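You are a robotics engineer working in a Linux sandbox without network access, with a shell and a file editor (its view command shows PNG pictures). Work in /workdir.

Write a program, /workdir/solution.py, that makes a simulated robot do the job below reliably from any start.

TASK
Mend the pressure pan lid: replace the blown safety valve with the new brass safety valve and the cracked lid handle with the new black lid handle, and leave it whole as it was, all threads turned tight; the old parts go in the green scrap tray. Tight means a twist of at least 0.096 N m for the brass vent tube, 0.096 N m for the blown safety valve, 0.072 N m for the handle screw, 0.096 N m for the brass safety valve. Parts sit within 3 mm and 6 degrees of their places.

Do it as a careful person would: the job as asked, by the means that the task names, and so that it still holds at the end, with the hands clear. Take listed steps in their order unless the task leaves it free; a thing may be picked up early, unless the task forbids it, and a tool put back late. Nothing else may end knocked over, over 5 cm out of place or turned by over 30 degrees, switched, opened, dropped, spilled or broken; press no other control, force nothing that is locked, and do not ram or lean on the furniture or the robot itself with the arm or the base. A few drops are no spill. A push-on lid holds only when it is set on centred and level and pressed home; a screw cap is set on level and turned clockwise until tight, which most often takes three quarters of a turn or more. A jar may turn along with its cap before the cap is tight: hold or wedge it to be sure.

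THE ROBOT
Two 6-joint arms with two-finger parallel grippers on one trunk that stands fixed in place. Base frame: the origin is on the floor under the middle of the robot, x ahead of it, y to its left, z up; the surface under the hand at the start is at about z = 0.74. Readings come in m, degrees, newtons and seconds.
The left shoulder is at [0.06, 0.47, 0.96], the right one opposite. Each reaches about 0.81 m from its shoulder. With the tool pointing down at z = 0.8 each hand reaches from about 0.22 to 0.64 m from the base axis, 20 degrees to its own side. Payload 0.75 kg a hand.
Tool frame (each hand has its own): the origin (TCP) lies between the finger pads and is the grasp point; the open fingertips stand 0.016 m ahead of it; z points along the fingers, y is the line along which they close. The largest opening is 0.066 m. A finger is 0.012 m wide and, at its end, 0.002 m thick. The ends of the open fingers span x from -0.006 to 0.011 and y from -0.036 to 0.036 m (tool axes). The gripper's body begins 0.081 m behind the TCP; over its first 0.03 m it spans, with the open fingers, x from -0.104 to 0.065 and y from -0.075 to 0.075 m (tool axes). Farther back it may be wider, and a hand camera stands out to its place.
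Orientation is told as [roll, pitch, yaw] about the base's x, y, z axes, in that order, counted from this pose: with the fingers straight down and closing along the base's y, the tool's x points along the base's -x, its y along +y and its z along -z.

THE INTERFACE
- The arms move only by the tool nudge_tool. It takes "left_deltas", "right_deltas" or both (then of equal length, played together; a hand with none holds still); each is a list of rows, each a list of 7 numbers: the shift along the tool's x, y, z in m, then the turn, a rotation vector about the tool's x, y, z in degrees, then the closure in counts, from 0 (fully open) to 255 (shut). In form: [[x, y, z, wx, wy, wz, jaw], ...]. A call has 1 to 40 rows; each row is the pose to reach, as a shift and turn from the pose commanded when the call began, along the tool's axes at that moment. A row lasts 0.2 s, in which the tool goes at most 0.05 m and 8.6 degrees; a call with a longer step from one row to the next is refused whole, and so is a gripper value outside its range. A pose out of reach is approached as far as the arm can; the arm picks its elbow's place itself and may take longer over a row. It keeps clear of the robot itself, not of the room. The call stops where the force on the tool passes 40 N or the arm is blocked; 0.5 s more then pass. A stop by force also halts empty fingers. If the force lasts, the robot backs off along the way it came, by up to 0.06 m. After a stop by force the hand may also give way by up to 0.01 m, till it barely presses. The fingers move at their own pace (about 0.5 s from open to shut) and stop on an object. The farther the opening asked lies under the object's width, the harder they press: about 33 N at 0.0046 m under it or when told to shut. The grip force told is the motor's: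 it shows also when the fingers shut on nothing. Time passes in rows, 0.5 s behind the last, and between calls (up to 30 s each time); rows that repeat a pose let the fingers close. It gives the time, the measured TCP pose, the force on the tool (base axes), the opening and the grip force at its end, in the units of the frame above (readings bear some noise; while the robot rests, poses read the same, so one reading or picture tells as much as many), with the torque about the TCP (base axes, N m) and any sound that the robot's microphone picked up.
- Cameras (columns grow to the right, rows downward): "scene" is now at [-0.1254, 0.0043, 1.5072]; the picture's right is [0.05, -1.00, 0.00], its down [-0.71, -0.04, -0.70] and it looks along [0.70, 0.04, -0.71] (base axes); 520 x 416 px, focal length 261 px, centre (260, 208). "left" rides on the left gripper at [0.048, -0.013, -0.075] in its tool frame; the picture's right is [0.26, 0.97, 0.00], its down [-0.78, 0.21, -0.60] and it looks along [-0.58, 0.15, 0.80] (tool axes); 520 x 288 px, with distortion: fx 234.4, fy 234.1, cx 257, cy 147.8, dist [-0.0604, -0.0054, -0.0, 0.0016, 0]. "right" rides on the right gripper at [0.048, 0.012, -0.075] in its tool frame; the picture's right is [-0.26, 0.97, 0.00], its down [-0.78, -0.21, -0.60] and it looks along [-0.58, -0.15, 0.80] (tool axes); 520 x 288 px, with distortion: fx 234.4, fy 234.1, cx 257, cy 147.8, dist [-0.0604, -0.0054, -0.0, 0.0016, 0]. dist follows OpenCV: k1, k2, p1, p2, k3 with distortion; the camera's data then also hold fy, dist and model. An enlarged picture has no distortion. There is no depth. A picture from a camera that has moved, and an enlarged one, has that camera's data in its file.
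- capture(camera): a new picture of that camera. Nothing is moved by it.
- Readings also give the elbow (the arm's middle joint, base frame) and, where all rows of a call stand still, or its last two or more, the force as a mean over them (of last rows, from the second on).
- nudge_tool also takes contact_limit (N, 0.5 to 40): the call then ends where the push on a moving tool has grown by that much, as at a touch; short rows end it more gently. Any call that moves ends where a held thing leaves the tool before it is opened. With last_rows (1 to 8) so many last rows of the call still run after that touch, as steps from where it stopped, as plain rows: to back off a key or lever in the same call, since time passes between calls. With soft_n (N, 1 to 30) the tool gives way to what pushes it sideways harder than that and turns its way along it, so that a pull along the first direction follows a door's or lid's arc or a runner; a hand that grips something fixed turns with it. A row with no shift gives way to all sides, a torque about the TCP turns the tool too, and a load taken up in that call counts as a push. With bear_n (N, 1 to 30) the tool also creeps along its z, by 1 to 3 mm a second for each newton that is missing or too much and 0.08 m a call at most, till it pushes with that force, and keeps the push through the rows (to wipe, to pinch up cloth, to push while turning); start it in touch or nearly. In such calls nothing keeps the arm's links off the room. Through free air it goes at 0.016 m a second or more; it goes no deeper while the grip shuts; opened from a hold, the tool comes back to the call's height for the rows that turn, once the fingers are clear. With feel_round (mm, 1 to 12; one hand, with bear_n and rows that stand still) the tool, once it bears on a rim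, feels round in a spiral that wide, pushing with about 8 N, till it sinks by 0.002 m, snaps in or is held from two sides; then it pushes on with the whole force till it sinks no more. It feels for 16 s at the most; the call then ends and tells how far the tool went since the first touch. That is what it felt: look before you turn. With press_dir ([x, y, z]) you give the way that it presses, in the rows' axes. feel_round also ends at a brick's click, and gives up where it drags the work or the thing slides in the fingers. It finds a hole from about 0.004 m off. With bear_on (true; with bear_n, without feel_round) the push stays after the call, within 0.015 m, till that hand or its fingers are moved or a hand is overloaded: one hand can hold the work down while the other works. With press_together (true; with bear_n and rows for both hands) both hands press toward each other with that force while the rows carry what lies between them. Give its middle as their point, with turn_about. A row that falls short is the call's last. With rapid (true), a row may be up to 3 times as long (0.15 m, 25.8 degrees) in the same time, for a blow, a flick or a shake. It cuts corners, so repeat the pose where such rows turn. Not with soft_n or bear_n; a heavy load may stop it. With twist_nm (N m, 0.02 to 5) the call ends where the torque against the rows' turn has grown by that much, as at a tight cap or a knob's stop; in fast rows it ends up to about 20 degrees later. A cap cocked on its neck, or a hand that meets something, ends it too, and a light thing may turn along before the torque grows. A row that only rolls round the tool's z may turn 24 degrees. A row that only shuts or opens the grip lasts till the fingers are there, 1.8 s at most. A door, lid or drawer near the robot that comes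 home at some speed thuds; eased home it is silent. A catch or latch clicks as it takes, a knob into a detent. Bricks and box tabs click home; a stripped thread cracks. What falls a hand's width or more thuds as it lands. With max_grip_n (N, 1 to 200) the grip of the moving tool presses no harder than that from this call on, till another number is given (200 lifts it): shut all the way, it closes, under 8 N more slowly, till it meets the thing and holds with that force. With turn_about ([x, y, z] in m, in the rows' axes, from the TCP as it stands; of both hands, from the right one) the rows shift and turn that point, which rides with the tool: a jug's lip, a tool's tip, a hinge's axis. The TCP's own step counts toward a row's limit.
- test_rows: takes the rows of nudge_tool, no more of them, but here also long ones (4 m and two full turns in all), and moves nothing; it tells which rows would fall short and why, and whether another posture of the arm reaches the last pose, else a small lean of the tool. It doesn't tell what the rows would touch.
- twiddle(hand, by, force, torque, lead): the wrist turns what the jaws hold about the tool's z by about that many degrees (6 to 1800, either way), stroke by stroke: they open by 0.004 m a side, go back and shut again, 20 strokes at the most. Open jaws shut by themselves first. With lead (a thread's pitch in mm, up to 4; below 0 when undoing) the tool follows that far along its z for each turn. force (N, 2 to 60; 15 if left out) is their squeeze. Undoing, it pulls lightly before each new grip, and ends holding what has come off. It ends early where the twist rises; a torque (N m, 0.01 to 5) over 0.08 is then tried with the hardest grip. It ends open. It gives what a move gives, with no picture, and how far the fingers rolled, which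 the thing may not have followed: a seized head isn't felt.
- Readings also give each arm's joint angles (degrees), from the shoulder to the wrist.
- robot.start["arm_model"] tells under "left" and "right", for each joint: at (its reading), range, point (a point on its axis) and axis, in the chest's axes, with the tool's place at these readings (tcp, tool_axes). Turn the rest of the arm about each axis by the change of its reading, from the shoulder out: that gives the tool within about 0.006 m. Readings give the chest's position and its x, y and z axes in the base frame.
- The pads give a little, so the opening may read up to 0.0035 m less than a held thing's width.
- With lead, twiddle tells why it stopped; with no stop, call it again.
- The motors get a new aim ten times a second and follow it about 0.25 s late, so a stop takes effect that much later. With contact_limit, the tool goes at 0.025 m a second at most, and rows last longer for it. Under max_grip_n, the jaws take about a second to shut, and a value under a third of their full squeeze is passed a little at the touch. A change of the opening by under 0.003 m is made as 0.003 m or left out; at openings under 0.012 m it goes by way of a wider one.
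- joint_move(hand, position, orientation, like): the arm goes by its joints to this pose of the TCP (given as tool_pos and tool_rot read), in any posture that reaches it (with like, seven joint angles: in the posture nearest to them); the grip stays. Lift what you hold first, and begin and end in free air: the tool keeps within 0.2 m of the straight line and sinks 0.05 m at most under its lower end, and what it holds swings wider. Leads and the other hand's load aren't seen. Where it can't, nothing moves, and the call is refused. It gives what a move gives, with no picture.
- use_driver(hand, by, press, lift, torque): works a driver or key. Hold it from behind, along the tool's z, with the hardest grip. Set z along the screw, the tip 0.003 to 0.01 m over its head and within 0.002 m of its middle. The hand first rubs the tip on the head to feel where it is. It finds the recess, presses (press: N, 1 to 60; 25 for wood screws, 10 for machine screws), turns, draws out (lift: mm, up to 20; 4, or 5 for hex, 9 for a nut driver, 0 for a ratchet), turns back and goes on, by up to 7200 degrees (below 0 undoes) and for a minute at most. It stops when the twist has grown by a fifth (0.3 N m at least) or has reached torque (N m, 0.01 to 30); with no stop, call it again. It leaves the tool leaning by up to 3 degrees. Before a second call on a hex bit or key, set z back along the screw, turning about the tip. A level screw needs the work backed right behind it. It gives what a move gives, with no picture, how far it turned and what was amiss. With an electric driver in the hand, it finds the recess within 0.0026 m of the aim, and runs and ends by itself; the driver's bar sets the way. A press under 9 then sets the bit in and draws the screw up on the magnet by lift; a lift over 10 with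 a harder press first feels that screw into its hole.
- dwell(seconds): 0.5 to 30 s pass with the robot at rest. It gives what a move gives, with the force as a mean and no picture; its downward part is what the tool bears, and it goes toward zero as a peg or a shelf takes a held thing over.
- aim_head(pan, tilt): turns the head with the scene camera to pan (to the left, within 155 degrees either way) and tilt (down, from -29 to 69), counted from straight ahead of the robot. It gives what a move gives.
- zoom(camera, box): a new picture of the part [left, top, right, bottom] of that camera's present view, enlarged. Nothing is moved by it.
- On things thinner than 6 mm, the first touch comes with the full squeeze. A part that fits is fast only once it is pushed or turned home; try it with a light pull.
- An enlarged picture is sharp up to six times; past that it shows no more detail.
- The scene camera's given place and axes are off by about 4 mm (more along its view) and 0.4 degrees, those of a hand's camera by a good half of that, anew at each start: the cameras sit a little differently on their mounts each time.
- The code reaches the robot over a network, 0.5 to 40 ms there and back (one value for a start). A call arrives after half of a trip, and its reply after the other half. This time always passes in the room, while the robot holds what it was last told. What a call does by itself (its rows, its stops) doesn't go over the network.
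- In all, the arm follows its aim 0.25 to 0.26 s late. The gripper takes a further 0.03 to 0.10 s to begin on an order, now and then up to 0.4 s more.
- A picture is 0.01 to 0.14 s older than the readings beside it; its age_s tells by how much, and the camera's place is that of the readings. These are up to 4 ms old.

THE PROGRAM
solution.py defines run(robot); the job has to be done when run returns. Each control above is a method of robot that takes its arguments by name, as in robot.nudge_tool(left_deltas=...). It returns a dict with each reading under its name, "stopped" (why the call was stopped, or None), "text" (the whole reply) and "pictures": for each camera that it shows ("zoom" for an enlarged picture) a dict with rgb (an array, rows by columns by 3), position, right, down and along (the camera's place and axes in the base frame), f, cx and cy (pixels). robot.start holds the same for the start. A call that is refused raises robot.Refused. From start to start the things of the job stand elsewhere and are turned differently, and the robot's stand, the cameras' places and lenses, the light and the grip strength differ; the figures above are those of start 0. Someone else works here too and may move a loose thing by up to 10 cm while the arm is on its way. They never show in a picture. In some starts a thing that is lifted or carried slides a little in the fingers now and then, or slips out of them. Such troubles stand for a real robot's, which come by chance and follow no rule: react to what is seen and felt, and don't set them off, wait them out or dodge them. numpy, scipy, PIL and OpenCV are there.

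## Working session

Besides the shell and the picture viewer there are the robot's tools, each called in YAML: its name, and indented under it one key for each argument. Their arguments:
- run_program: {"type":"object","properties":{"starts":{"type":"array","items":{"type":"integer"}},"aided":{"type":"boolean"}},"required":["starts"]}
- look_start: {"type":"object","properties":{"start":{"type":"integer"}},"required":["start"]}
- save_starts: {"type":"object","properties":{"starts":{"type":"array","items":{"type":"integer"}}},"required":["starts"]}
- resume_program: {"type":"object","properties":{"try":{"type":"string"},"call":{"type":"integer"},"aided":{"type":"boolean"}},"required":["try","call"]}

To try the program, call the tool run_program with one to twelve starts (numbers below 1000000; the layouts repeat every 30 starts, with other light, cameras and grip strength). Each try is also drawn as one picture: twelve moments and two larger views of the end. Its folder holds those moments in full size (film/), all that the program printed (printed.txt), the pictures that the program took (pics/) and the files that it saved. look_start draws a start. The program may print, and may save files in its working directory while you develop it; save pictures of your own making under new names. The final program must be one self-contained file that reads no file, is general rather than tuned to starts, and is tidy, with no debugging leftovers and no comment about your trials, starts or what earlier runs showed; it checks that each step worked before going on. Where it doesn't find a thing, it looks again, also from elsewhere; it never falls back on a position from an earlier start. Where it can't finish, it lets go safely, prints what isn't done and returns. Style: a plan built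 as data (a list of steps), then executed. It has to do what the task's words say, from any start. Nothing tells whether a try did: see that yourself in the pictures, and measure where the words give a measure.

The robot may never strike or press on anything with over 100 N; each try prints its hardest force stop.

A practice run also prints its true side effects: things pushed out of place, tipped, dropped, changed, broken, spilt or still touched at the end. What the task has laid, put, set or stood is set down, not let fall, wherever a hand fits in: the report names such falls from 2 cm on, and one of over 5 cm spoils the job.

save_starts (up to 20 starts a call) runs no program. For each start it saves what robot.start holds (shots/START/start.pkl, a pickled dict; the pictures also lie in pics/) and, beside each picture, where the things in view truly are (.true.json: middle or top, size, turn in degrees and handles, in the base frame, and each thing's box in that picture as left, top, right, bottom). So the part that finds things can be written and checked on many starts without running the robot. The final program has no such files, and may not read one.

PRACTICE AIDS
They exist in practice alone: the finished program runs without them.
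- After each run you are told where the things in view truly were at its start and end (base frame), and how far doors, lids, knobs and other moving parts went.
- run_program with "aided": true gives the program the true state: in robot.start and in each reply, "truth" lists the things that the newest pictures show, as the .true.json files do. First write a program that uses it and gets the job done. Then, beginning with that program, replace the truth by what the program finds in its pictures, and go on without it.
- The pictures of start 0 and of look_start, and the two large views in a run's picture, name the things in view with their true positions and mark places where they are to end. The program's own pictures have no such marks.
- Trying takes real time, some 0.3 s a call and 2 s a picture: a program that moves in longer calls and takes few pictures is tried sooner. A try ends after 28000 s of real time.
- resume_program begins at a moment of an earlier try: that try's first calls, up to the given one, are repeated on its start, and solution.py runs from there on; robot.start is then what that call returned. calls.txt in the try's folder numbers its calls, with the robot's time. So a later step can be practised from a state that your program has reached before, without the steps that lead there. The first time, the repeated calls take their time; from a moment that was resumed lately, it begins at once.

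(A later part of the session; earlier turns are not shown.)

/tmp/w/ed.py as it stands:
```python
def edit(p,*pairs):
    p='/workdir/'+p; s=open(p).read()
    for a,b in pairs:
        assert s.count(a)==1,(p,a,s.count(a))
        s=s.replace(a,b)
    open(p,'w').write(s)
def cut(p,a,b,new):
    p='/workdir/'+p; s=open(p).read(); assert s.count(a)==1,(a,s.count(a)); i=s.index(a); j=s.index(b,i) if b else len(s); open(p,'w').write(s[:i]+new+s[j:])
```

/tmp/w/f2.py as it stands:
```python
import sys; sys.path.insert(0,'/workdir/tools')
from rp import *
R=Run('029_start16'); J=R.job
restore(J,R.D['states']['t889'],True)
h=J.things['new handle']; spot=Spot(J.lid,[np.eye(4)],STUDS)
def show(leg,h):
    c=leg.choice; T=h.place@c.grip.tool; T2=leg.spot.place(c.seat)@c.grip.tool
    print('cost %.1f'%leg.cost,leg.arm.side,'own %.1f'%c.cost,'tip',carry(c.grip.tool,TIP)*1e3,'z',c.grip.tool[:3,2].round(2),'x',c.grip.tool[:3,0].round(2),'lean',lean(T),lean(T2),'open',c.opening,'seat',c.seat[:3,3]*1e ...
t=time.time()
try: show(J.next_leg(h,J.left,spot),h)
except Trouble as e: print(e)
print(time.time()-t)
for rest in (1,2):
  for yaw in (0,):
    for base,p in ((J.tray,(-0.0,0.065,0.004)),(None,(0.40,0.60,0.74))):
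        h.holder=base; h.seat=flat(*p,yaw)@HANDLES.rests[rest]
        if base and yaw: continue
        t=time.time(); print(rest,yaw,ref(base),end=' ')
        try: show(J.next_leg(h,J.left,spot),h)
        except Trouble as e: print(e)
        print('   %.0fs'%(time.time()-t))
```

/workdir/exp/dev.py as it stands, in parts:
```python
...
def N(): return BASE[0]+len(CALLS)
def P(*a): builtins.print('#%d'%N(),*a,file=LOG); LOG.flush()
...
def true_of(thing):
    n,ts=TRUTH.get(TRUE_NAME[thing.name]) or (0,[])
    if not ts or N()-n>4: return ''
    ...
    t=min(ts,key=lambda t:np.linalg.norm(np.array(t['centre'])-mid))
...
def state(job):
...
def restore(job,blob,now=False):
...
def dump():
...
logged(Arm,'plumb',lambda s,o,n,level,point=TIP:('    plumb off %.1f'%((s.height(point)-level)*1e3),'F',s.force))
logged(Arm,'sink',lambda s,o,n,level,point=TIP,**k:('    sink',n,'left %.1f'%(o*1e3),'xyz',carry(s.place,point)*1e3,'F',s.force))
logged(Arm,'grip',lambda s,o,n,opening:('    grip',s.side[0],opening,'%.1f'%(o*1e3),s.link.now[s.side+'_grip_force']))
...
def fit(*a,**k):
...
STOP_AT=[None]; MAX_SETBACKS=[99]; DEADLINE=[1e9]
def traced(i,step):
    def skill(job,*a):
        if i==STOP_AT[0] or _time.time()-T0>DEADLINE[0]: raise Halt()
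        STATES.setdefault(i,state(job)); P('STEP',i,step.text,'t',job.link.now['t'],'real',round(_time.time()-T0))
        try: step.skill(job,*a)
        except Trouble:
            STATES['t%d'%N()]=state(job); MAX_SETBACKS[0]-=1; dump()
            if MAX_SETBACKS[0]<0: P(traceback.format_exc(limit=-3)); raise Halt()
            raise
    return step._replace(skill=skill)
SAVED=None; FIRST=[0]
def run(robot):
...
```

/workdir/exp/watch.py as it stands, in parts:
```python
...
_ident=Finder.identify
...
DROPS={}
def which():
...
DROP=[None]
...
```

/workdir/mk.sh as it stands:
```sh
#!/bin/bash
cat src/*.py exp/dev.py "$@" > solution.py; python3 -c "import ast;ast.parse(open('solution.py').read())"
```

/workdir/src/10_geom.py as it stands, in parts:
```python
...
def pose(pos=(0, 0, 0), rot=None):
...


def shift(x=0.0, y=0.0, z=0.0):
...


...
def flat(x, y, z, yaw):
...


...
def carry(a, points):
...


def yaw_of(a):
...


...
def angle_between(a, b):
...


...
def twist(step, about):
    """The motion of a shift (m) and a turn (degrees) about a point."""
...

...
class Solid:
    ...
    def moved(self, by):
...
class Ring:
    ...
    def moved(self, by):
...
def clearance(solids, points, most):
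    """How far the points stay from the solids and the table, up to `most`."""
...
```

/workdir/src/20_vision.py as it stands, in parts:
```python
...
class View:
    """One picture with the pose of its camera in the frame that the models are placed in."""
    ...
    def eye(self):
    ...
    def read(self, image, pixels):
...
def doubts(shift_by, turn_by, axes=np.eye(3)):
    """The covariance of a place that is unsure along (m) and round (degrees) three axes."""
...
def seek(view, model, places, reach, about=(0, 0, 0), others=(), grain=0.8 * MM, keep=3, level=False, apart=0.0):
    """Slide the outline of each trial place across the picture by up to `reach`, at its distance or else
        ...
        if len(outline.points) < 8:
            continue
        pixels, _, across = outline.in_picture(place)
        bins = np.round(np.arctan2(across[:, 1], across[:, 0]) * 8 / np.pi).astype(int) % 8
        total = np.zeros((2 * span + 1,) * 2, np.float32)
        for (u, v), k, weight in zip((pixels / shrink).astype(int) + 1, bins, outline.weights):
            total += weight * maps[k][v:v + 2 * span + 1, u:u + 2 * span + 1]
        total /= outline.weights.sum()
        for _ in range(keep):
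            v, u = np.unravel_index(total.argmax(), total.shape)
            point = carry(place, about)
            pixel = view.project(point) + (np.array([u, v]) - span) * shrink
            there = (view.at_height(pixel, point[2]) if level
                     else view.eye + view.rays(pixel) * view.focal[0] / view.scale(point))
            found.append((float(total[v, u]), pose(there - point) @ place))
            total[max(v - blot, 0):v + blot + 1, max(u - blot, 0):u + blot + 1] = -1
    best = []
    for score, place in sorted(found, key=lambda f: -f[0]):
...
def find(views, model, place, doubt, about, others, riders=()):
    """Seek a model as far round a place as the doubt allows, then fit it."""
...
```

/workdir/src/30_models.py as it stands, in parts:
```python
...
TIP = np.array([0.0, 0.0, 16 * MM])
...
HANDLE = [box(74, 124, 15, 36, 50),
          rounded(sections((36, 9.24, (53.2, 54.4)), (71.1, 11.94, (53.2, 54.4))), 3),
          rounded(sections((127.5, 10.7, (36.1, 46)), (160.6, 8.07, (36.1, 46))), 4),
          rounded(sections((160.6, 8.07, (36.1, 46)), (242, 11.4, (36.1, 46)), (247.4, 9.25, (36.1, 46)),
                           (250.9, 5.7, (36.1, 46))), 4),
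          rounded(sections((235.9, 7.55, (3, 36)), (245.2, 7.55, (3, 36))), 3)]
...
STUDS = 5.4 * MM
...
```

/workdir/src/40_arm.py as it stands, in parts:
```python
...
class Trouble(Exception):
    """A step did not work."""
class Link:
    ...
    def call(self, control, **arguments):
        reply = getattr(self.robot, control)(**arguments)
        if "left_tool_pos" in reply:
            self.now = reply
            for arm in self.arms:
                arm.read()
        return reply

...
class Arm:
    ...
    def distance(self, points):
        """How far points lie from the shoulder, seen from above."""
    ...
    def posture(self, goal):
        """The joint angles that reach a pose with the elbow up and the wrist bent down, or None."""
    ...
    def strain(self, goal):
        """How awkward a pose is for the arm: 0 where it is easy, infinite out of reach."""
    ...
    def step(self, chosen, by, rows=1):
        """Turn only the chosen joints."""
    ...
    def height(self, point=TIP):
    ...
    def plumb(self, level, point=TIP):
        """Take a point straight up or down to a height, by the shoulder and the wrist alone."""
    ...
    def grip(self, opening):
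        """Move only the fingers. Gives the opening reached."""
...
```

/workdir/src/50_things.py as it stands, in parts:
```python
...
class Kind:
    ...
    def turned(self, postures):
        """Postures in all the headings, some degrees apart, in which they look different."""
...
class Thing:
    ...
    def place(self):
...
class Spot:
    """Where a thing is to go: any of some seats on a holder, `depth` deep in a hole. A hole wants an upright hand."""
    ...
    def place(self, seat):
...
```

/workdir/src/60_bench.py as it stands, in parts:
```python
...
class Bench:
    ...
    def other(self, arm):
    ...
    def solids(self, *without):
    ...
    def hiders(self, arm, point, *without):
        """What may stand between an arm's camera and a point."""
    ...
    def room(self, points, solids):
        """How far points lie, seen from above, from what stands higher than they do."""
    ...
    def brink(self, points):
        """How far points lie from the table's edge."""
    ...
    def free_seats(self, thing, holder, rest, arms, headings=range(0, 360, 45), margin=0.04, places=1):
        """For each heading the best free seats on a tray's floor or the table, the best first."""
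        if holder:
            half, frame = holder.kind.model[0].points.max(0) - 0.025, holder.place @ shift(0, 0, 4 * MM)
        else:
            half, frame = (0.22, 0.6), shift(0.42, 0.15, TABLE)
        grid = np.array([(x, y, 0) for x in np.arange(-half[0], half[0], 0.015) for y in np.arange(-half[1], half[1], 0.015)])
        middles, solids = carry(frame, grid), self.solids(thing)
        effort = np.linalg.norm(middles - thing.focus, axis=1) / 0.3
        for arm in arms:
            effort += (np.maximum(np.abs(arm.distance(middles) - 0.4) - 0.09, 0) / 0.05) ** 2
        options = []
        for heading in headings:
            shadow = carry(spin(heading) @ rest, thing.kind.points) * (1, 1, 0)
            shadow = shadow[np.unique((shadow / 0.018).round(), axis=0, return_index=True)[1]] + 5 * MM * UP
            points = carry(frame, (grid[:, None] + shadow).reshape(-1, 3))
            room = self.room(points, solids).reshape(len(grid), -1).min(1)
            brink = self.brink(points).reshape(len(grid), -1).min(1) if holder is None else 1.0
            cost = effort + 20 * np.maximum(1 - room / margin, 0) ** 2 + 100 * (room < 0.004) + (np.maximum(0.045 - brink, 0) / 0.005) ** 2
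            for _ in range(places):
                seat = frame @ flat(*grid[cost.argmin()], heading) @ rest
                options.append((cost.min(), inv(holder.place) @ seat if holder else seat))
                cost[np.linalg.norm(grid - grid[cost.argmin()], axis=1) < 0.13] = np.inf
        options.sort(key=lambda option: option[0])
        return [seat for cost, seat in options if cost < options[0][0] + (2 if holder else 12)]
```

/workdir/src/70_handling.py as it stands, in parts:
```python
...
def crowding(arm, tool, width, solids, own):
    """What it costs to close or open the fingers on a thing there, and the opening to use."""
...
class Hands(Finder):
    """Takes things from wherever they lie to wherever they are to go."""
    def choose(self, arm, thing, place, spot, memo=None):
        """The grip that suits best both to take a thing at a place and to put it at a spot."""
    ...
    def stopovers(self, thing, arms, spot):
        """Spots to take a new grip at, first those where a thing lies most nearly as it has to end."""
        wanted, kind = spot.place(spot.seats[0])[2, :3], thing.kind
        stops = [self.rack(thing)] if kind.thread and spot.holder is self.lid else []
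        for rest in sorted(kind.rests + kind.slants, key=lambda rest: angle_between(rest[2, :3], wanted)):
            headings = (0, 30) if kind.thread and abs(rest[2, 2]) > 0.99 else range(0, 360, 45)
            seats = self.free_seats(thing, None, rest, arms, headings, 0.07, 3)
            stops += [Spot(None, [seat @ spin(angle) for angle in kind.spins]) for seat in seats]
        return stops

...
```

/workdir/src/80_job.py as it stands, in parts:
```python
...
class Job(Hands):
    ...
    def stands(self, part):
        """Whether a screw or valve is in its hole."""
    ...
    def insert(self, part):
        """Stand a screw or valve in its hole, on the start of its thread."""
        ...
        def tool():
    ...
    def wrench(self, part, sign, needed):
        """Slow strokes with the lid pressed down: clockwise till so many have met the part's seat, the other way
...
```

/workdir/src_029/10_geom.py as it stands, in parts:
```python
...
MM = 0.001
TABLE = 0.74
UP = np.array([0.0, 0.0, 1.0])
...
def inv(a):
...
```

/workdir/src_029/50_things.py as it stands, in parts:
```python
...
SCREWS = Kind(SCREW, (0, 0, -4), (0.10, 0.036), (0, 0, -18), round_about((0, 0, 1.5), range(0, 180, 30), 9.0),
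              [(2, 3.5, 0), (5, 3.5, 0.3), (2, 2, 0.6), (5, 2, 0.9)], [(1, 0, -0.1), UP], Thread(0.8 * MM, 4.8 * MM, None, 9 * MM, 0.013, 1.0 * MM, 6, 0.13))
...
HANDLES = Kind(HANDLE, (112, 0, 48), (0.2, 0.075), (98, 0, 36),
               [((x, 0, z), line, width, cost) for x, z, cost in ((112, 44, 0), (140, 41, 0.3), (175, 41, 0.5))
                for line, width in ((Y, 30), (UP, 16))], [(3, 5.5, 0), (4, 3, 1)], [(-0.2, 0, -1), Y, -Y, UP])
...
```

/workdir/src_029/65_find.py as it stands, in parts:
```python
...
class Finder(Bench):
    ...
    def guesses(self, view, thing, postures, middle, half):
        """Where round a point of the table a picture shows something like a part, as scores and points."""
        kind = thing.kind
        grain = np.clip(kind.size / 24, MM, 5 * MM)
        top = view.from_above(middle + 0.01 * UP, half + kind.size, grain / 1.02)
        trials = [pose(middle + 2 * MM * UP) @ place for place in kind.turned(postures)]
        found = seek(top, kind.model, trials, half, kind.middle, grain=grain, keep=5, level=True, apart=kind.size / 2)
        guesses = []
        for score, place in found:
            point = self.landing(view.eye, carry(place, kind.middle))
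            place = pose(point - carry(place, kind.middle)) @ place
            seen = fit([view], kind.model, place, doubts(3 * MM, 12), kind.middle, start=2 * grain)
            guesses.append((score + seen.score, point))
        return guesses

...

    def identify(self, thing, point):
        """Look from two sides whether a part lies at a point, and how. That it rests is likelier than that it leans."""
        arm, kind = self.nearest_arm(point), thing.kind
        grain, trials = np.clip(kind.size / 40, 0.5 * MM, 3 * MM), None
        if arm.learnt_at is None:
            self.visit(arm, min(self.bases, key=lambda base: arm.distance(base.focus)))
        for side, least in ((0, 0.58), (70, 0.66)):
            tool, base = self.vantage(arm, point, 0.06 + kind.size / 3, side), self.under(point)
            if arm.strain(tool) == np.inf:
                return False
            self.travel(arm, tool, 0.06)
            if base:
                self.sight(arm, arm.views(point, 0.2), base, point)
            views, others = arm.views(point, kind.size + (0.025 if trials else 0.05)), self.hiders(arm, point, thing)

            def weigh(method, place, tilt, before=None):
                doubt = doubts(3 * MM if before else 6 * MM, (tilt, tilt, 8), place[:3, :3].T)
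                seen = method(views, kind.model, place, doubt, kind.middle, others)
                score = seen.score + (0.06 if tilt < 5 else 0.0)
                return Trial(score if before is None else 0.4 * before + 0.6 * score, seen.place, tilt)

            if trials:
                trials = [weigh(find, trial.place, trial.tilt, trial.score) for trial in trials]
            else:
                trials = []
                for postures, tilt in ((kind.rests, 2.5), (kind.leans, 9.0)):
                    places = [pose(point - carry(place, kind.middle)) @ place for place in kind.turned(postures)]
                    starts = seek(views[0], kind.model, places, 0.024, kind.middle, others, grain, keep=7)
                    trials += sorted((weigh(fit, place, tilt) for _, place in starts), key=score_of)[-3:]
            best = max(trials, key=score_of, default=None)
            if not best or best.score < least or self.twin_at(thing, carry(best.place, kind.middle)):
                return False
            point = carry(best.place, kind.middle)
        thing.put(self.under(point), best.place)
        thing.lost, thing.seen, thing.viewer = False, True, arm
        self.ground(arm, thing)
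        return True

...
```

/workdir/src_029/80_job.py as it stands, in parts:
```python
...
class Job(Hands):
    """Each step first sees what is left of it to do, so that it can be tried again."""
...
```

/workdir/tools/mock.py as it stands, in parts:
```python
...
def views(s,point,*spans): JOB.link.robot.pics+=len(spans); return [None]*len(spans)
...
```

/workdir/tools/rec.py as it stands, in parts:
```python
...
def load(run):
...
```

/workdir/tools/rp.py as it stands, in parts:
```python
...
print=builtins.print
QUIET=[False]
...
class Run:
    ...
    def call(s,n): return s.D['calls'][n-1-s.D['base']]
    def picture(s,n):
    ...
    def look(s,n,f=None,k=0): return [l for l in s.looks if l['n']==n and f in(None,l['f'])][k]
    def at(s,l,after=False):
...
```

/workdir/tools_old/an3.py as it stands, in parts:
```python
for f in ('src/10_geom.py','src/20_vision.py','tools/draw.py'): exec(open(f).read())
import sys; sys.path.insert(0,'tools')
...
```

View /workdir/view/h1.png

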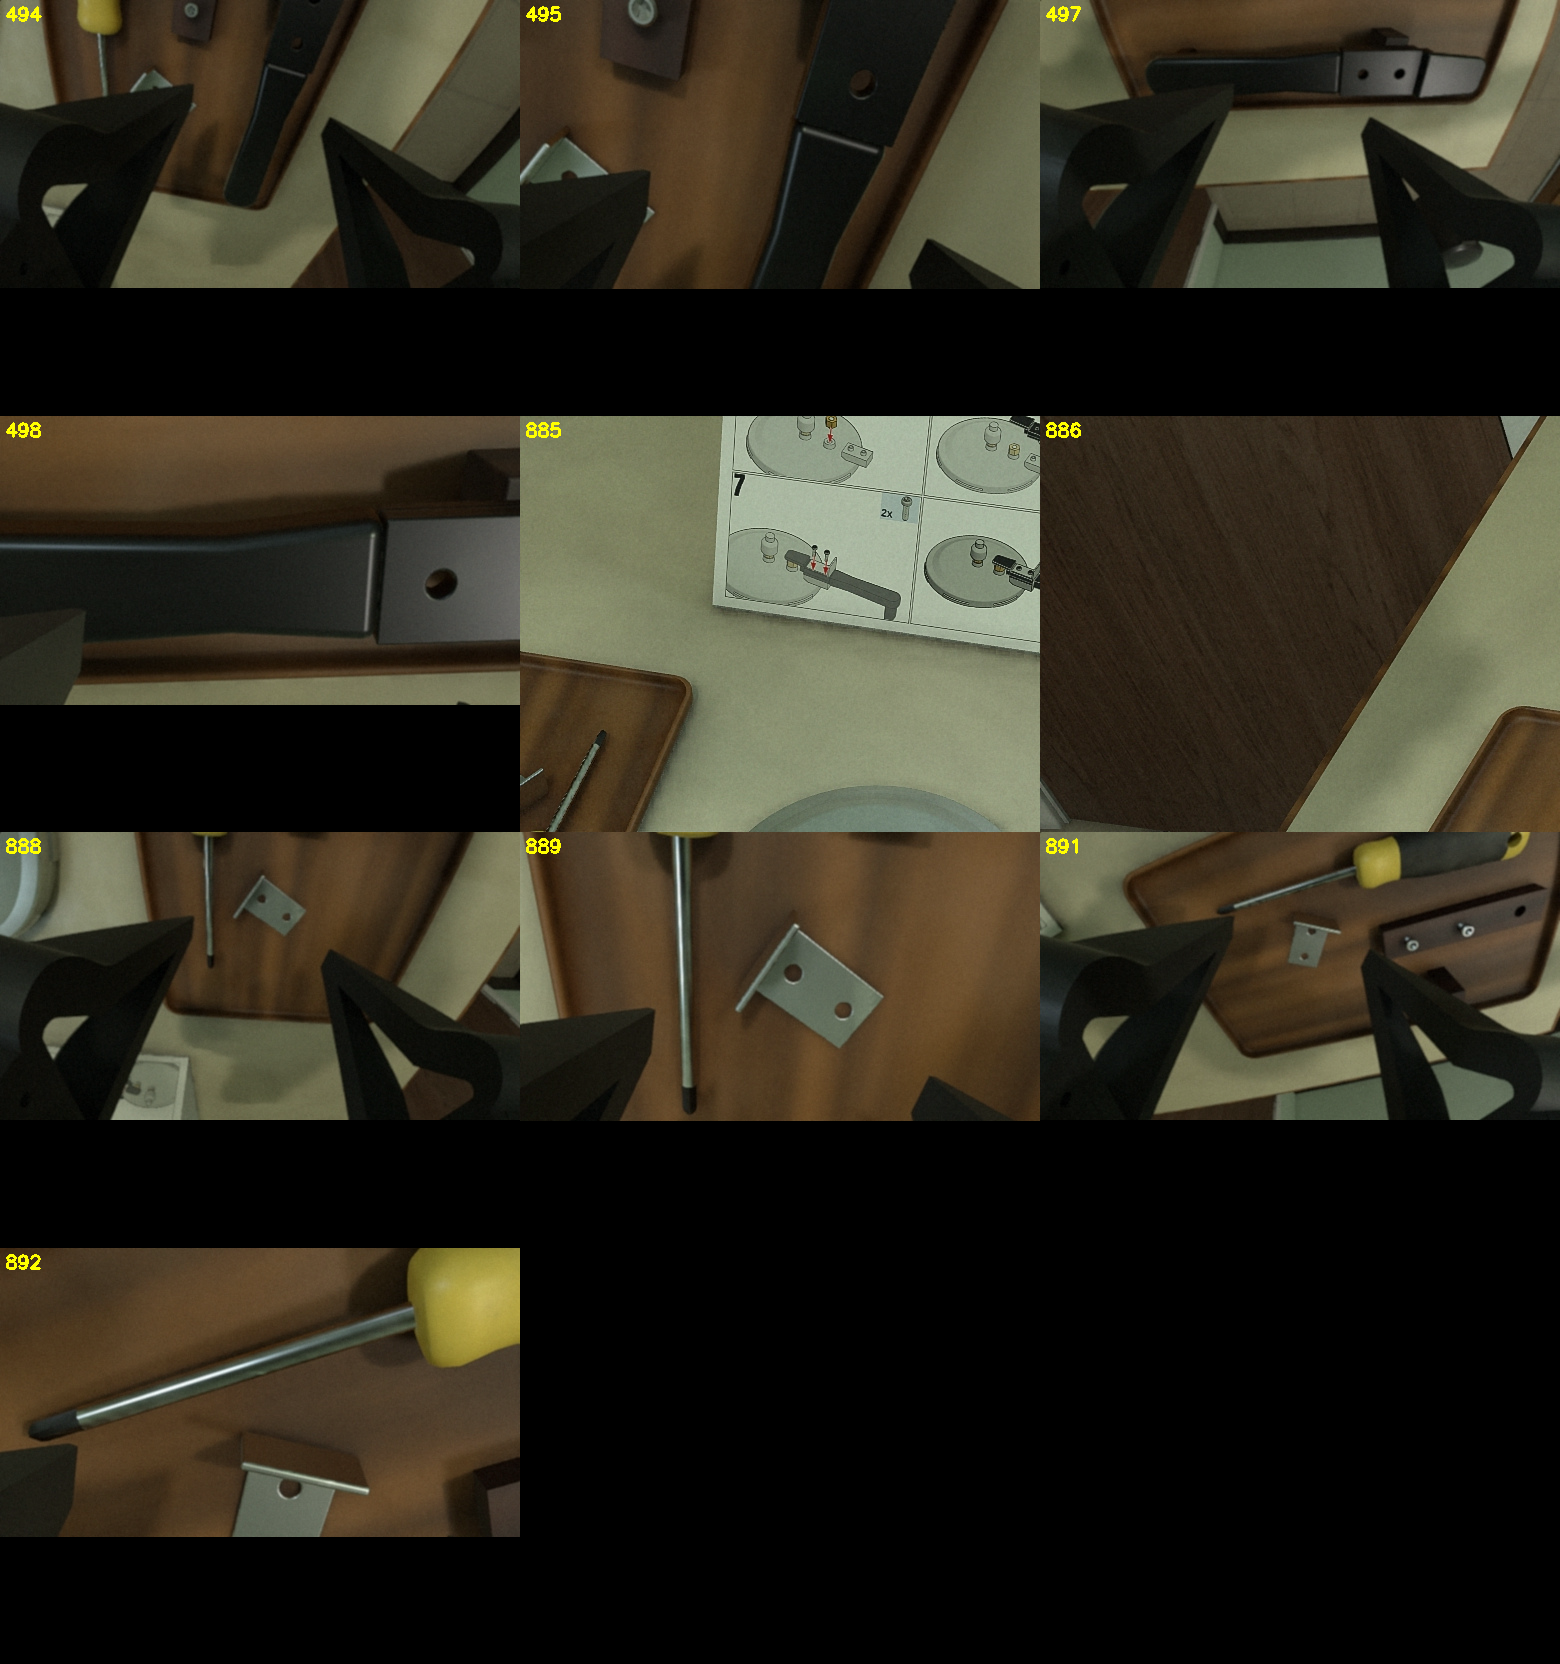

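```bash
cd /workdir && cat /tmp/w/f2.txt; cat > /tmp/w/h2.py <<'EOF'
import sys; sys.path.insert(0,'/workdir/tools')
from rp import *
R=Run('029_start2'); J=R.job
l=R.look(888,'sight'); arm,_=R.at(l,True); views=[View(R.picture(889),arm.place@arm.mount)]
thing=J.things['guard']; kind=thing.kind; point=np.array([490.8,381.3,755])*MM; others=J.hiders(arm,point,thing); grain=np.clip(kind.size / 40, 0.5 * MM, 3 * MM)
print([ (carry(r,kind.middle)*1e3) for r in kind.rests])
places=[pose(point - carry(place, kind.middle)) @ place for place in kind.turned(kind.rests)]
for apart in (0,):
  for sc,p in seek(views[0], kind.model, places, 0.024, kind.middle, others, grain, keep=14):
    f=fit(views,kind.model,p,doubts(6*MM,(2.5,2.5,8),p[:3,:3].T),kind.middle,others)
    print('%.2f'%sc,carry(p,kind.middle)*1e3,p[2,:3],round(yaw_of(p)),'-> %.2f n%d'%(f.score,f.count),carry(f.place,kind.middle)*1e3)
p=flat(0,0,0,-123)@kind.rests[0]; p=pose(np.array([0.496,0.393,0.755])-carry(p,kind.middle))@p
f=find(views,kind.model,p,doubts(6*MM,(2.5,2.5,8),p[:3,:3].T),kind.middle,others); print(f.score,f.count,carry(f.place,kind.middle)*1e3,yaw_of(f.place))
EOF
python3 /tmp/w/h2.py
```

```text
[array([ 0.,  0., 11.]), array([ 0.,  0., 23.]), array([ 0. ,  0. , 16.8]), array([ 0. ,  0. , 16.8]), array([0. , 0. , 1.3])]
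0.56 [492.  358.2 754.9] [-1.  0.  0.] 90 -> 0.46 n69 [489.7 358.9 753.8]
0.56 [494.6 358.3 756.7] [-1.  0.  0.] 90 -> 0.46 n69 [493.5 359.  755.4]
0.56 [489.5 358.1 753. ] [-1.  0.  0.] 90 -> 0.48 n69 [486.9 358.4 751. ]
0.56 [497.1 358.4 758.6] [-1.  0.  0.] 90 -> 0.47 n74 [495.8 359.5 758.1]
0.55 [486.9 357.9 751.1] [-1.  0.  0.] 90 -> 0.48 n67 [485.3 358.  749.4]
0.55 [475.1 356.3 742.4] [-1.  0.  0.] 90 -> 0.47 n52 [474.1 358.4 739.5]
0.54 [499.7 358.6 760.4] [-1.  0.  0.] 90 -> 0.48 n83 [498.5 360.  759.6]
0.54 [477.7 356.4 744.3] [-1.  0.  0.] 90 -> 0.44 n54 [478.6 358.6 742. ]
0.54 [472.6 356.2 740.6] [-1.  0.  0.] 90 -> 0.43 n49 [471.8 358.5 738.2]
0.54 [484.4 357.8 749.3] [-1.  0.  0.] 90 -> 0.46 n67 [482.5 358.  748.6]
0.53 [481.1 356.6 746.8] [-1.  0.  0.] 90 -> 0.42 n59 [479.9 359.  744.4]
0.52 [502.2 358.7 762.3] [-1.  0.  0.] 90 -> 0.50 n85 [499.6 360.3 761.1]
0.50 [504.7 359.9 764.2] [-1.  0.  0.] 90 -> 0.43 n92 [502.8 360.  764.1]
0.49 [509.8 360.1 767.9] [-1.  0.  0.] 90 -> 0.28 n199 [508.1 360.2 766.6]
0.854861508174376 220 [495.5 394.3 754.6] -122.95363863206279
```

```bash
cd /workdir && cat /tmp/w/f2.txt; cat > /tmp/w/e1.py <<'EOF'
exec(open('/tmp/w/ed.py').read())
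edit('src/20_vision.py',
("""    `level`. Gives the best scores with their places, which lie at least `apart` from each other.\"\"\"""",
"""    `level`. Gives the best scores with their places, which lie `apart` from each other or stem from different trials.\"\"\""""),
("        for _ in range(keep):\n            v, u","        for _ in range(keep if apart or len(places) < 12 else 1):\n            v, u"))
edit('src/65_find.py',
("grain=grain, keep=5, level=True","grain=grain, keep=10, level=True"),
("""                score = seen.score + (0.06 if tilt < 5 else 0.0)
""","""                sunk = -clearance(solids, carry(seen.place, kind.points), 0.0)
                score = seen.score + (0.06 if tilt < 5 else 0.0) - max(sunk - 5 * MM, 0.0) / 0.025
"""),
("""                    places = [pose(point - carry(place, kind.middle)) @ place for place in kind.turned(postures)]
                    starts = seek(views[0], kind.model, places, 0.024, kind.middle, others, grain, keep=7)
                    trials += sorted((weigh(fit, place, tilt) for _, place in starts), key=score_of)[-3:]
""","""                    fans = [[pose(point - carry(place, kind.middle)) @ place for place in kind.turned([one])] for one in postures]
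                    starts = [place for fan in fans for _, place in seek(views[0], kind.model, fan, 0.024, kind.middle, others, grain)]
                    trials += sorted((weigh(fit, place, tilt) for place in starts), key=score_of)[-3:]
"""),
("""            def weigh(""","""            solids = self.solids(thing, self.things["screwdriver"])

            def weigh("""),
("self.hiders(arm, point, thing)\n\n            solids","self.hiders(arm, point, thing)\n            solids"))
EOF
python3 /tmp/w/e1.py; cat > /tmp/w/h3.py <<'EOF'
"""Replay all recorded identify calls with their recorded pictures."""
import sys; sys.path.insert(0,'/workdir/tools')
from rp import *
QUIET[0]=True
for name in sys.argv[1:]:
    R=Run(name); J=R.job; log=open(f'/workdir/runs/{name}/log.txt').read().split('\n'); lines=[x for x in log if ' identify ' in x]
    for l,line in zip([l for l in R.looks if l['f']=='identify'],lines):
        end=int(line.split()[0][1:]); restore(J,l['state'],True); thing=J.things[l['thing']]
        sights=[x for x in R.looks if x['f']=='sight' and l['n']<x['n']<=end]; used={i for x in sights for i,_ in x['views']}
        pics=[k for k in sorted(R.pics) if l['n']<k<=end and k not in used]
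        def travel(arm,tool,opening=None):
            if not pics: raise KeyError
            k=pics[0]; prev=[x for x in sights if x['n']<k]
            if prev and 'after' in prev[-1]: restore(J,prev[-1]['after'],True)
            m=k
            while 'left_tool_pos' not in R.call(m)['reply']: m-=1
            J.link.now=R.call(m)['reply']; arm.read(); arm.learnt_at=arm.joints
        J.travel=travel; J.sight=lambda *a,**k:True; J.visit=lambda *a:None
        for arm in J.arms: arm.views=lambda point,*sp,arm=arm:[View(R.picture(pics.pop(0)),arm.place@arm.mount)] if sp!=(0.2,) else None
        scores=[]; _m=max
        def mx(*a,**k):
            o=_m(*a,**k)
            if isinstance(o,Trial): scores.append((round(o.score,2),o.tilt,round(angle_between(o.place[:3,2],UP))))
            return o
        import rp; rp.max=mx; t=time.time()
        try: ok=_ident(J,thing,l['point']) if False else rp._ident(J,thing,l['point'])
        except KeyError: ok='more'
        del rp.max
        print(name,end,thing.name,'was',' True ' in line,'now',ok,scores,*((carry(thing.place,thing.kind.middle)*1e3,) if ok is True else ()),line[line.find('TRUE'):] if 'TRUE' in line else '','%.0fs'%(time.time()-t))
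EOF
(python3 /tmp/w/h3.py 029_start2 029_start1 029_start7 029_start16 029_start0 029_start5 > /tmp/w/a.txt 2>&1 &); python3 /tmp/w/h3.py 029_start3 029_start4 029_start8 029_start9 029_start10 029_start11 > /tmp/w/b.txt 2>&1; sleep 20; cat /tmp/w/a.txt /tmp/w/b.txt | cut -c1-200
```

```text
Traceback (most recent call last):
  File "/tmp/w/h3.py", line 26, in <module>
    try: ok=_ident(J,thing,l['point']) if False else rp._ident(J,thing,l['point'])
                                                     ^^^^^^^^^
AttributeError: module 'rp' has no attribute '_ident'
Traceback (most recent call last):
  File "/tmp/w/h3.py", line 26, in <module>
    try: ok=_ident(J,thing,l['point']) if False else rp._ident(J,thing,l['point'])
                                                     ^^^^^^^^^
AttributeError: module 'rp' has no attribute '_ident'
```

```bash
cd /workdir && sed -i "s/ok=_ident(J,thing,l\['point'\]) if False else rp._ident(J,thing,l\['point'\])/ok=J.identify(thing,l['point'])/" /tmp/w/h3.py; ps aux | grep f2.py | head -3; (python3 /tmp/w/h3.py 029_start2 029_start1 029_start7 029_start16 029_start0 029_start5 > /tmp/w/a.txt 2>&1 &); python3 /tmp/w/h3.py 029_start3 029_start4 029_start8 029_start9 029_start10 029_start11 > /tmp/w/b.txt 2>&1; sleep 30; cat /tmp/w/a.txt /tmp/w/b.txt /tmp/w/f2.txt | cut -c1-200
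```

```text
agent     9601  0.0  0.0   7696  3224 ?        S    07:03   0:00 timeout 550 python3 /tmp/w/f2.py
agent     9701  0.0  0.0   4320  2684 ?        S    07:04   0:00 grep f2.py
029_start2 44 new valve was True now True [(0.88, 2.5, 1), (0.88, 2.5, 1)] [265.5 322.9 749.5] TRUE 266 320 749 y134 t0 10s
029_start2 484 guard was False now more [(0.62, 2.5, 150)]  2s
029_start2 487 guard was False now False [(0.58, 9.0, 85)]  3s
029_start2 490 guard was False now False [(0.57, 2.5, 0)]  3s
029_start2 498 guard was True now True [(0.77, 2.5, 90), (0.67, 2.5, 91)] [463.9 484.9 780.3] TRUE 495 390 755 y-123 t0 6s
029_start2 892 guard was True now True [(0.91, 2.5, 1), (0.91, 2.5, 1)] [496.  394.6 754.3] TRUE 495 390 755 y-123 t0 7s
029_start1 45 new valve was True now True [(0.96, 2.5, 1), (0.93, 2.5, 1)] [526.8 574.  749.6] TRUE 530 556 749 y106 t0 9s
029_start7 44 new valve was True now True [(0.89, 2.5, 1), (0.91, 2.5, 3)] [407.2 471.2 749.7] TRUE 404 475 749 y-7 t0 8s
029_start7 868 new valve was True now True [(0.8, 2.5, 4), (0.9, 2.5, 3)] [406.5  38.8 777.8] TRUE 403 36 777 y-6 t0 11s
029_start16 44 new valve was True now True [(1.01, 2.5, 2), (1.0, 2.5, 1)] [316.7 199.1 749.6] TRUE 316 197 749 y-22 t0 12s
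029_start16 886 new handle was True now True [(np.float64(0.87), 2.5, 91), (np.float64(0.89), 2.5, 88)] [424.  441.8 760.2] TRUE 422 441 772 y-23 t90 11s
029_start0 44 new valve was True now True [(0.95, 2.5, 1), (0.94, 2.5, 2)] [507.9 550.8 749.6] TRUE 502 551 749 y-84 t0 12s
029_start5 46 new valve was True now True [(0.86, 2.5, 3), (0.86, 2.5, 2)] [310.1 432.9 754.3] TRUE 311 430 753 y-100 t0 9s
029_start3 42 new valve was False now False [(0.47, 9.0, 76)]  6s
029_start3 44 new valve was False now False [(0.47, 9.0, 75)]  6s
029_start3 48 new valve was True now True [(0.72, 9.0, 92), (0.8, 2.5, 90)] [409.8 578.4 749. ] TRUE 409 578 749 y77 t90 11s
029_start4 46 new valve was True now True [(0.93, 9.0, 46), (0.87, 9.0, 45)] [372.  379.6 755.8] TRUE 370 379 753 y-92 t44 10s
029_start8 46 new valve was True now True [(1.0, 9.0, 115), (0.94, 9.0, 113)] [451.9 439.7 753.4] TRUE 464 425 758 y-126 t134 8s
029_start8 742 new valve was False now False [(0.39, 9.0, 94)]  6s
029_start8 750 new valve was True now True [(0.88, 2.5, 89), (0.85, 2.5, 92)] [466.5 414.5 754.9] TRUE 462 416 753 y-171 t90 12s
029_start9 46 new valve was True now True [(0.82, 2.5, 88), (0.8, 2.5, 90)] [445.3 577.2 749. ] TRUE 447 574 749 y134 t90 12s
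029_start10 46 new valve was True now True [(0.78, 9.0, 19), (0.75, 2.5, 3)] [270.1 395.5 760. ] TRUE 272 395 762 y-60 t0 13s
029_start11 44 new valve was True now True [(0.94, 2.5, 2), (0.91, 2.5, 3)] [562.9 617.7 749.7] TRUE 572 607 749 y93 t0 12s
no hand finds a way to take the new handle there
31.168482780456543
1 0 repair tray cost 21.0 left own 11.6 tip [240.5   6.3   7.8] z [ 0.   0.9 -0.5] x [ 0.  -0.5 -0.9] lean 30 47 open 0.0293 seat [634.3 629.3 693.9] tilt 18.70851961037749 q [-16.   46.2  82.2  30.6 
   28s
1 0 None cost 21.2 left own 11.8 tip [240.5   6.3   7.8] z [ 0.   0.9 -0.5] x [ 0.  -0.5 -0.9] lean 30 47 open 0.0293 seat [634.3 629.3 693.9] tilt 18.70851961037749 q [-26.2  45.8  84.   28.2  68.   
   28s
2 0 repair tray no hand finds a way to take the new handle there
   58s
2 0 None no hand finds a way to take the new handle there
   71s
```

```bash
cd /workdir && sed -i 's/((0, 0.58), (70, 0.66))/((0, 0.58), (70, 0.71))/' src/65_find.py && cat > /tmp/w/f4.py <<'EOF'
import sys; sys.path.insert(0,'/workdir/tools')
from rp import *
R=Run('029_start16'); J=R.job
restore(J,R.D['states']['t889'],True)
h=J.things['new handle']; solids=J.solids(h)
for s in (0,1):
    g=[g for g in HANDLES.grips if 0.015<g.width<0.0154 and np.allclose(carry(g.tool,TIP)*1e3,(240.5,6.3*(1-2*s),7.8),atol=0.2) and g.tool[2,2]<-0.45 and g.tool[2,2]>-0.55][0]
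    for yaw in range(0,360,30):
        out=[]
        for x in np.arange(0.28,0.7,0.03):
            for y in np.arange(-0.06,0.65,0.03):
                seat=flat(x,y,TABLE,yaw)@HANDLES.slants[s]; pts=carry(seat,HANDLES.points)
                if J.brink(pts[pts[:,0]<0.62]).min(initial=1)<0.02 or pts[:,0].max()>0.70: continue
                if clearance(solids,pts+0.02*UP,0.012)<0.012 or clearance(solids,pts+0.008*UP,0.008)<0.0079: continue
                c=crowding(J.left,seat@g.tool,g.width,solids,[])[0]
                if c<10: out.append((round(c,1),int(x*1e3),int(y*1e3)))
        print(s,yaw,len(out),[tuple(map(float,o)) for o in sorted(out)[:4]])
EOF
timeout 570 python3 /tmp/w/f4.py | cut -c1-200
```

```text
0 0 1 [(3.2, 550.0, 599.0)]
0 30 0 []
0 60 0 []
0 90 0 []
0 120 0 []
0 150 0 []
0 180 17 [(0.3, 430.0, 599.0), (0.3, 460.0, 599.0), (0.3, 490.0, 599.0), (0.3, 520.0, 599.0)]
0 210 4 [(1.7, 580.0, 0.0), (2.4, 550.0, -30.0), (2.9, 580.0, -30.0), (3.3, 520.0, -30.0)]
0 240 3 [(3.9, 580.0, 30.0), (4.5, 550.0, 0.0), (5.5, 550.0, 30.0)]
0 270 5 [(2.0, 670.0, 269.0), (2.3, 670.0, 240.0), (2.9, 670.0, 300.0), (5.0, 670.0, 330.0)]
0 300 0 []
0 330 0 []
1 0 6 [(0.5, 430.0, 599.0), (0.7, 400.0, 599.0), (1.3, 370.0, 599.0), (1.6, 460.0, 599.0)]
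1 30 1 [(4.3, 580.0, 90.0)]
1 60 2 [(4.1, 610.0, 30.0), (4.3, 610.0, 0.0)]
1 90 11 [(0.8, 670.0, 120.0), (1.4, 670.0, 150.0), (1.5, 670.0, 90.0), (2.8, 670.0, 180.0)]
1 120 0 []
1 150 0 []
1 180 0 []
1 210 0 []
1 240 0 []
1 270 0 []
1 300 0 []
1 330 0 []
```

```bash
cd /workdir && sed -i 's/headings, 0.07, 3)/headings, 0.07, 3 if kind.thread else 6)/' src/70_handling.py && sed -i 's/for rest in (1,2):/for rest in (2,):/' /tmp/w/f2.py && (python3 tools/mockdev.py 5 > /tmp/w/md.txt 2>&1 &) ; timeout 550 python3 /tmp/w/f2.py | cut -c1-290; cat /tmp/w/md.txt; grep -E "WRENCHED|mounted|trimmed" /tmp/md/log.txt | head -20
```

```text
no hand finds a way to take the new handle there
32.64259052276611
2 0 repair tray no hand finds a way to take the new handle there
   35s
2 0 None no hand finds a way to take the new handle there
   33s
CRASH nk(mouth()[2] - by, foot(), spare) < rest
           ~~~~~~~~^^^^^^^^^^^^^^^^^^^^^^^^^^^^^^^^
  File "dev", line 84, in g
TypeError: <lambda>() takes from 4 to 5 positional arguments but 6 were given

#30   WRENCHED outer screw -1 calls 25 wound 2087 
#89   WRENCHED inner screw -1 calls 26 wound 2087 
```

```bash
cd /workdir && sed -i "s/logged(Arm,'sink',lambda s,o,n,level,point=TIP,\*\*k:/logged(Arm,'sink',lambda s,o,n,level,point=TIP,*a,**k:/" exp/dev.py && (python3 tools/mockdev.py 5 > /tmp/w/md.txt 2>&1 &) ; cat > /tmp/w/f5.py <<'EOF'
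import sys; sys.path.insert(0,'/workdir/tools')
from rp import *
R=Run('029_start16'); J=R.job
restore(J,R.D['states']['t889'],True)
h=J.things['new handle']; spot=Spot(J.lid,[np.eye(4)],STUDS)
s=1
g=[g for g in HANDLES.grips if 0.015<g.width<0.0154 and np.allclose(carry(g.tool,TIP)*1e3,(240.5,6.3*(1-2*s),7.8),atol=0.2) and g.tool[2,2]<-0.45 and g.tool[2,2]>-0.55][0]
for seat in J.free_seats(h,None,HANDLES.slants[s],[J.left],range(0,360,45),0.07,6):
    T=seat@g.tool; q=J.left.posture(T)
    if abs(yaw_of(seat))<10: print(s,carry(seat,HANDLES.middle)[:2]*1e3,round(yaw_of(seat)),'%.1f'%J.left.strain(T),None if q is None else q.round(),'%.1f'%crowding(J.left,T,g.width,J.solids(h),moved(HANDLE[:5],seat))[0],'on %.1f'%J.choose(J.left,h,seat,spot).cost)
EOF
python3 /tmp/w/f5.py
```

```text
1 [395. -15.] -3 0.7 [  40.   58.   68.   62.   34. -107.] inf on 10.1
1 [395. 315.] -3 1.7 [   1.   41.  105.   68.   51. -151.] inf on 3.3
1 [500. 600.] -3 inf None inf on 3.5
```

```bash
cd /workdir && sed -i 's/(2 if holder else 12)/(2 if holder else 16)/' src/60_bench.py && python3 /tmp/w/f5.py; cat /tmp/w/md.txt;  grep -E "WRENCHED|mounted|trimmed" /tmp/md/log.txt | head -20
```

```text
1 [395. -15.] -3 0.7 [  40.   58.   68.   62.   34. -107.] inf on 10.1
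1 [395. 315.] -3 1.7 [   1.   41.  105.   68.   51. -151.] inf on 3.3
1 [500. 600.] -3 inf None inf on 3.5
#30   WRENCHED outer screw -1 calls 25 wound 2087 
#89   WRENCHED inner screw -1 calls 26 wound 2087 
#243   WRENCHED blown valve -1 calls 23 wound 1077 
#368   WRENCHED new valve 1 calls 26 wound 1110 
#391   mounted new handle 0 0.2
#411   trimmed 1 [-0.2 -0.2 -0.7  0.1 -0.1  0. ]
#414   mounted new handle 0 0.2
#414   mounted guard 0 0.3
#438   mounted new handle 0 0.2
#438   mounted guard 0 0.3
```

```bash
cd /workdir && cat >> /tmp/w/f5.py <<'EOF'
solids=J.solids(h)
for x in (0.35,0.38,0.41,0.44,0.47,0.5):
    for y in (0.6,0.615):
        sh=carry(flat(x,y,TABLE,0)@HANDLES.slants[1],HANDLES.points)*(1,1,0)+(0,0,TABLE+0.005)
        print(x,y,'room %.0f brink %.0f'%(J.room(sh,solids).min()*1e3,J.brink(sh).min()*1e3),J.left.distance(np.array([x,y,0])))
print(carry(HANDLES.slants[1],HANDLES.points).min(0)*1e3,carry(HANDLES.slants[1],HANDLES.points).max(0)*1e3, HANDLES.middle*1e3)
EOF
python3 /tmp/w/f5.py
```

```text
1 [395. -15.] -3 0.7 [  40.   58.   68.   62.   34. -107.] inf on 10.1
1 [395. 315.] -3 1.7 [   1.   41.  105.   68.   51. -151.] inf on 3.3
1 [500. 600.] -3 inf None inf on 3.5
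0.35 0.6 room 8 brink 3 0.31771372334225667
0.35 0.615 room 23 brink 3 0.32414041710345226
0.38 0.6 room 9 brink 33 0.3453056761769201
0.38 0.615 room 24 brink 32 0.35122786051223215
0.41 0.6 room 10 brink 47 0.37326935314863446
0.41 0.615 room 25 brink 32 0.3787545511277719
0.44 0.6 room 11 brink 47 0.40152709746665916
0.44 0.615 room 26 brink 32 0.4066312949097745
0.47 0.6 room 12 brink 48 0.4300209413505347
0.47 0.615 room 27 brink 33 0.43479076577130754
0.5 0.6 room 13 brink 43 0.4587068889824961
0.5 0.615 room 28 brink 33 0.4631814007492097
[-113.   -23.1    1.5] [106.7  16.5  55.6] [144.    0.   28.7]
```

```bash
cd /workdir && sed -i 's/axis=1) < 0.13\] = np.inf/axis=1) < 0.4 \/ places] = np.inf/' src/60_bench.py && timeout 550 python3 /tmp/w/f2.py | cut -c1-290; cat /tmp/w/md.txt
```

```text
cost 22.2 left own 11.7 tip [240.5  -6.3   7.8] z [ 0.  -0.9 -0.5] x [ 0.   0.5 -0.9] lean 29 47 open 0.0293 seat [290.7 614.3 693.9] tilt 18.70851961037749 q [ 19.1  40.8  93.8 -38.5  53.  -69.8] [ -32.2   56.1   71.    41.8   80.3 -148.4]
38.034401655197144
2 0 repair tray cost 22.2 left own 11.8 tip [240.5  -6.3   7.8] z [ 0.  -0.9 -0.5] x [ 0.   0.5 -0.9] lean 30 47 open 0.0293 seat [290.7 614.3 693.9] tilt 18.70851961037749 q [  4.7  42.5  89.9 -38.4  55.8 -63.4] [ -32.2   56.1   71.    41.8   80.3 -148.4]
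   38s
2 0 None cost 22.2 left own 11.8 tip [240.5  -6.3   7.8] z [ 0.  -0.9 -0.5] x [ 0.   0.5 -0.9] lean 30 47 open 0.0293 seat [290.7 614.3 693.9] tilt 18.70851961037749 q [ -5.4  39.   98.5 -43.2  48.3 -64.8] [ -32.2   56.1   71.    41.8   80.3 -148.4]
   36s
left: [] real 28
```

```bash
cd /workdir && cat >> exp/watch.py <<'EOF'
_put3=Hands.put
def _pd3(s,arm,thing,spot,c):
    if SIDE[0] and thing.name=='new handle':
        SIDE[0]=False; want=s.tray.place@shift(-144.4*MM,45*MM,12*MM); about=carry(want,(0.112,0,0.044))
        want=twist(np.r_[0,0,0,want[:3,0]*-42],about)@want
        s.travel(arm,want@inv(thing.seat)); P('SIDE TEST'); arm.grip(0.06); arm.plumb(arm.height()+0.05); arm.grip(0.0)
    _put3(s,arm,thing,spot,c)
Hands.put=_pd3
_undo=Job.undo
def _ud(s,part):
    if part.kind is SCREWS and part.name in TIGHT and s.stands(part) and part.wound>=part.full:
        TIGHT.discard(part.name); P('TIGHTNESS TEST',part.name); s.wrench(part,-1,2); s.wrench(part,1,5); part.wound=part.full; P('TIGHTNESS END',true_of(part))
    _undo(s,part)
Job.undo=_ud
SIDE=[False]; TIGHT=set()
def extra(job):
    w=which(); P('EXPERIMENT',w)
    if w=='side': SIDE[0]=True
    elif w=='tight': TIGHT.update(('inner screw','outer screw'))
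    else: DROP[0]=w
EOF
cat > /tmp/w/e1.py <<'EOF'
exec(open('/tmp/w/ed.py').read())
edit('exp/dev.py',
("            raise\n    return step._replace","            raise\n        except (Halt,job.link.robot.Refused): raise\n        except Exception as e:\n            STATES['t%d'%N()]=state(job); MAX_SETBACKS[0]-=2; P('BUG',traceback.format_exc()); raise Trouble('BUG '+repr(e))\n    return step._replace"),
("def traced(i,step):","def guarded(f):\n    def g(job):\n        try: f(job)\n        except (Trouble,job.link.robot.Refused): dump(); raise\n        except Exception as e: STATES['t%d'%N()]=state(job); P('BUG',traceback.format_exc()); raise Trouble('BUG '+repr(e))\n    return g\nJob.recover=guarded(Job.recover)\ndef traced(i,step):"))
EOF
python3 /tmp/w/e1.py; python3 - <<'EOF'
import json,glob
for n in (0,1,2,3,7,11,12,17):
    for f in glob.glob(f'/workdir/shots/{n}/**/*scene*.true.json',recursive=True):
        d=json.load(open(f)); d=d if isinstance(d,list) else d.get('things',d)
        print(n,[t['centre'] for t in d if t['name']=='small whistle weight'])
EOF
```

```text
0 [[0.437, 0.14, 0.802]]
1 [[0.489, 0.092, 0.802]]
2 [[0.454, 0.114, 0.802]]
3 [[0.424, 0.125, 0.802]]
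7 [[0.426, 0.061, 0.802]]
11 [[0.475, 0.166, 0.802]]
12 [[0.516, 0.139, 0.802]]
17 [[0.415, 0.131, 0.802]]
```

```bash
cd /workdir && cat > exp/opt.py <<'EOF'
STOP_AT[0]=None; MAX_SETBACKS[0]=10; DEADLINE[0]=7200
DROPS.update({(0.489, 0.092): ('inner screw', 'lid', (0, 130, 50)), (0.454, 0.114): ('guard', 'repair tray', (40, -20, 60)), (0.426, 0.061): ('new valve', 'lid', (50, 40, 75)),
              (0.475, 0.166): 'side', (0.437, 0.14): 'tight', (0.424, 0.125): 'tight', (0.516, 0.139): 'tight'})
EOF
python3 tools/mockdev.py 3 && grep -c . /tmp/md/log.txt && grep -E "BUG|EXPERIMENT" /tmp/md/log.txt; ./mk.sh exp/watch.py exp/opt.py && rm -rf src_030 && cp -r src src_030
```

```text
left: [] real 29
1048
#0 EXPERIMENT None
```

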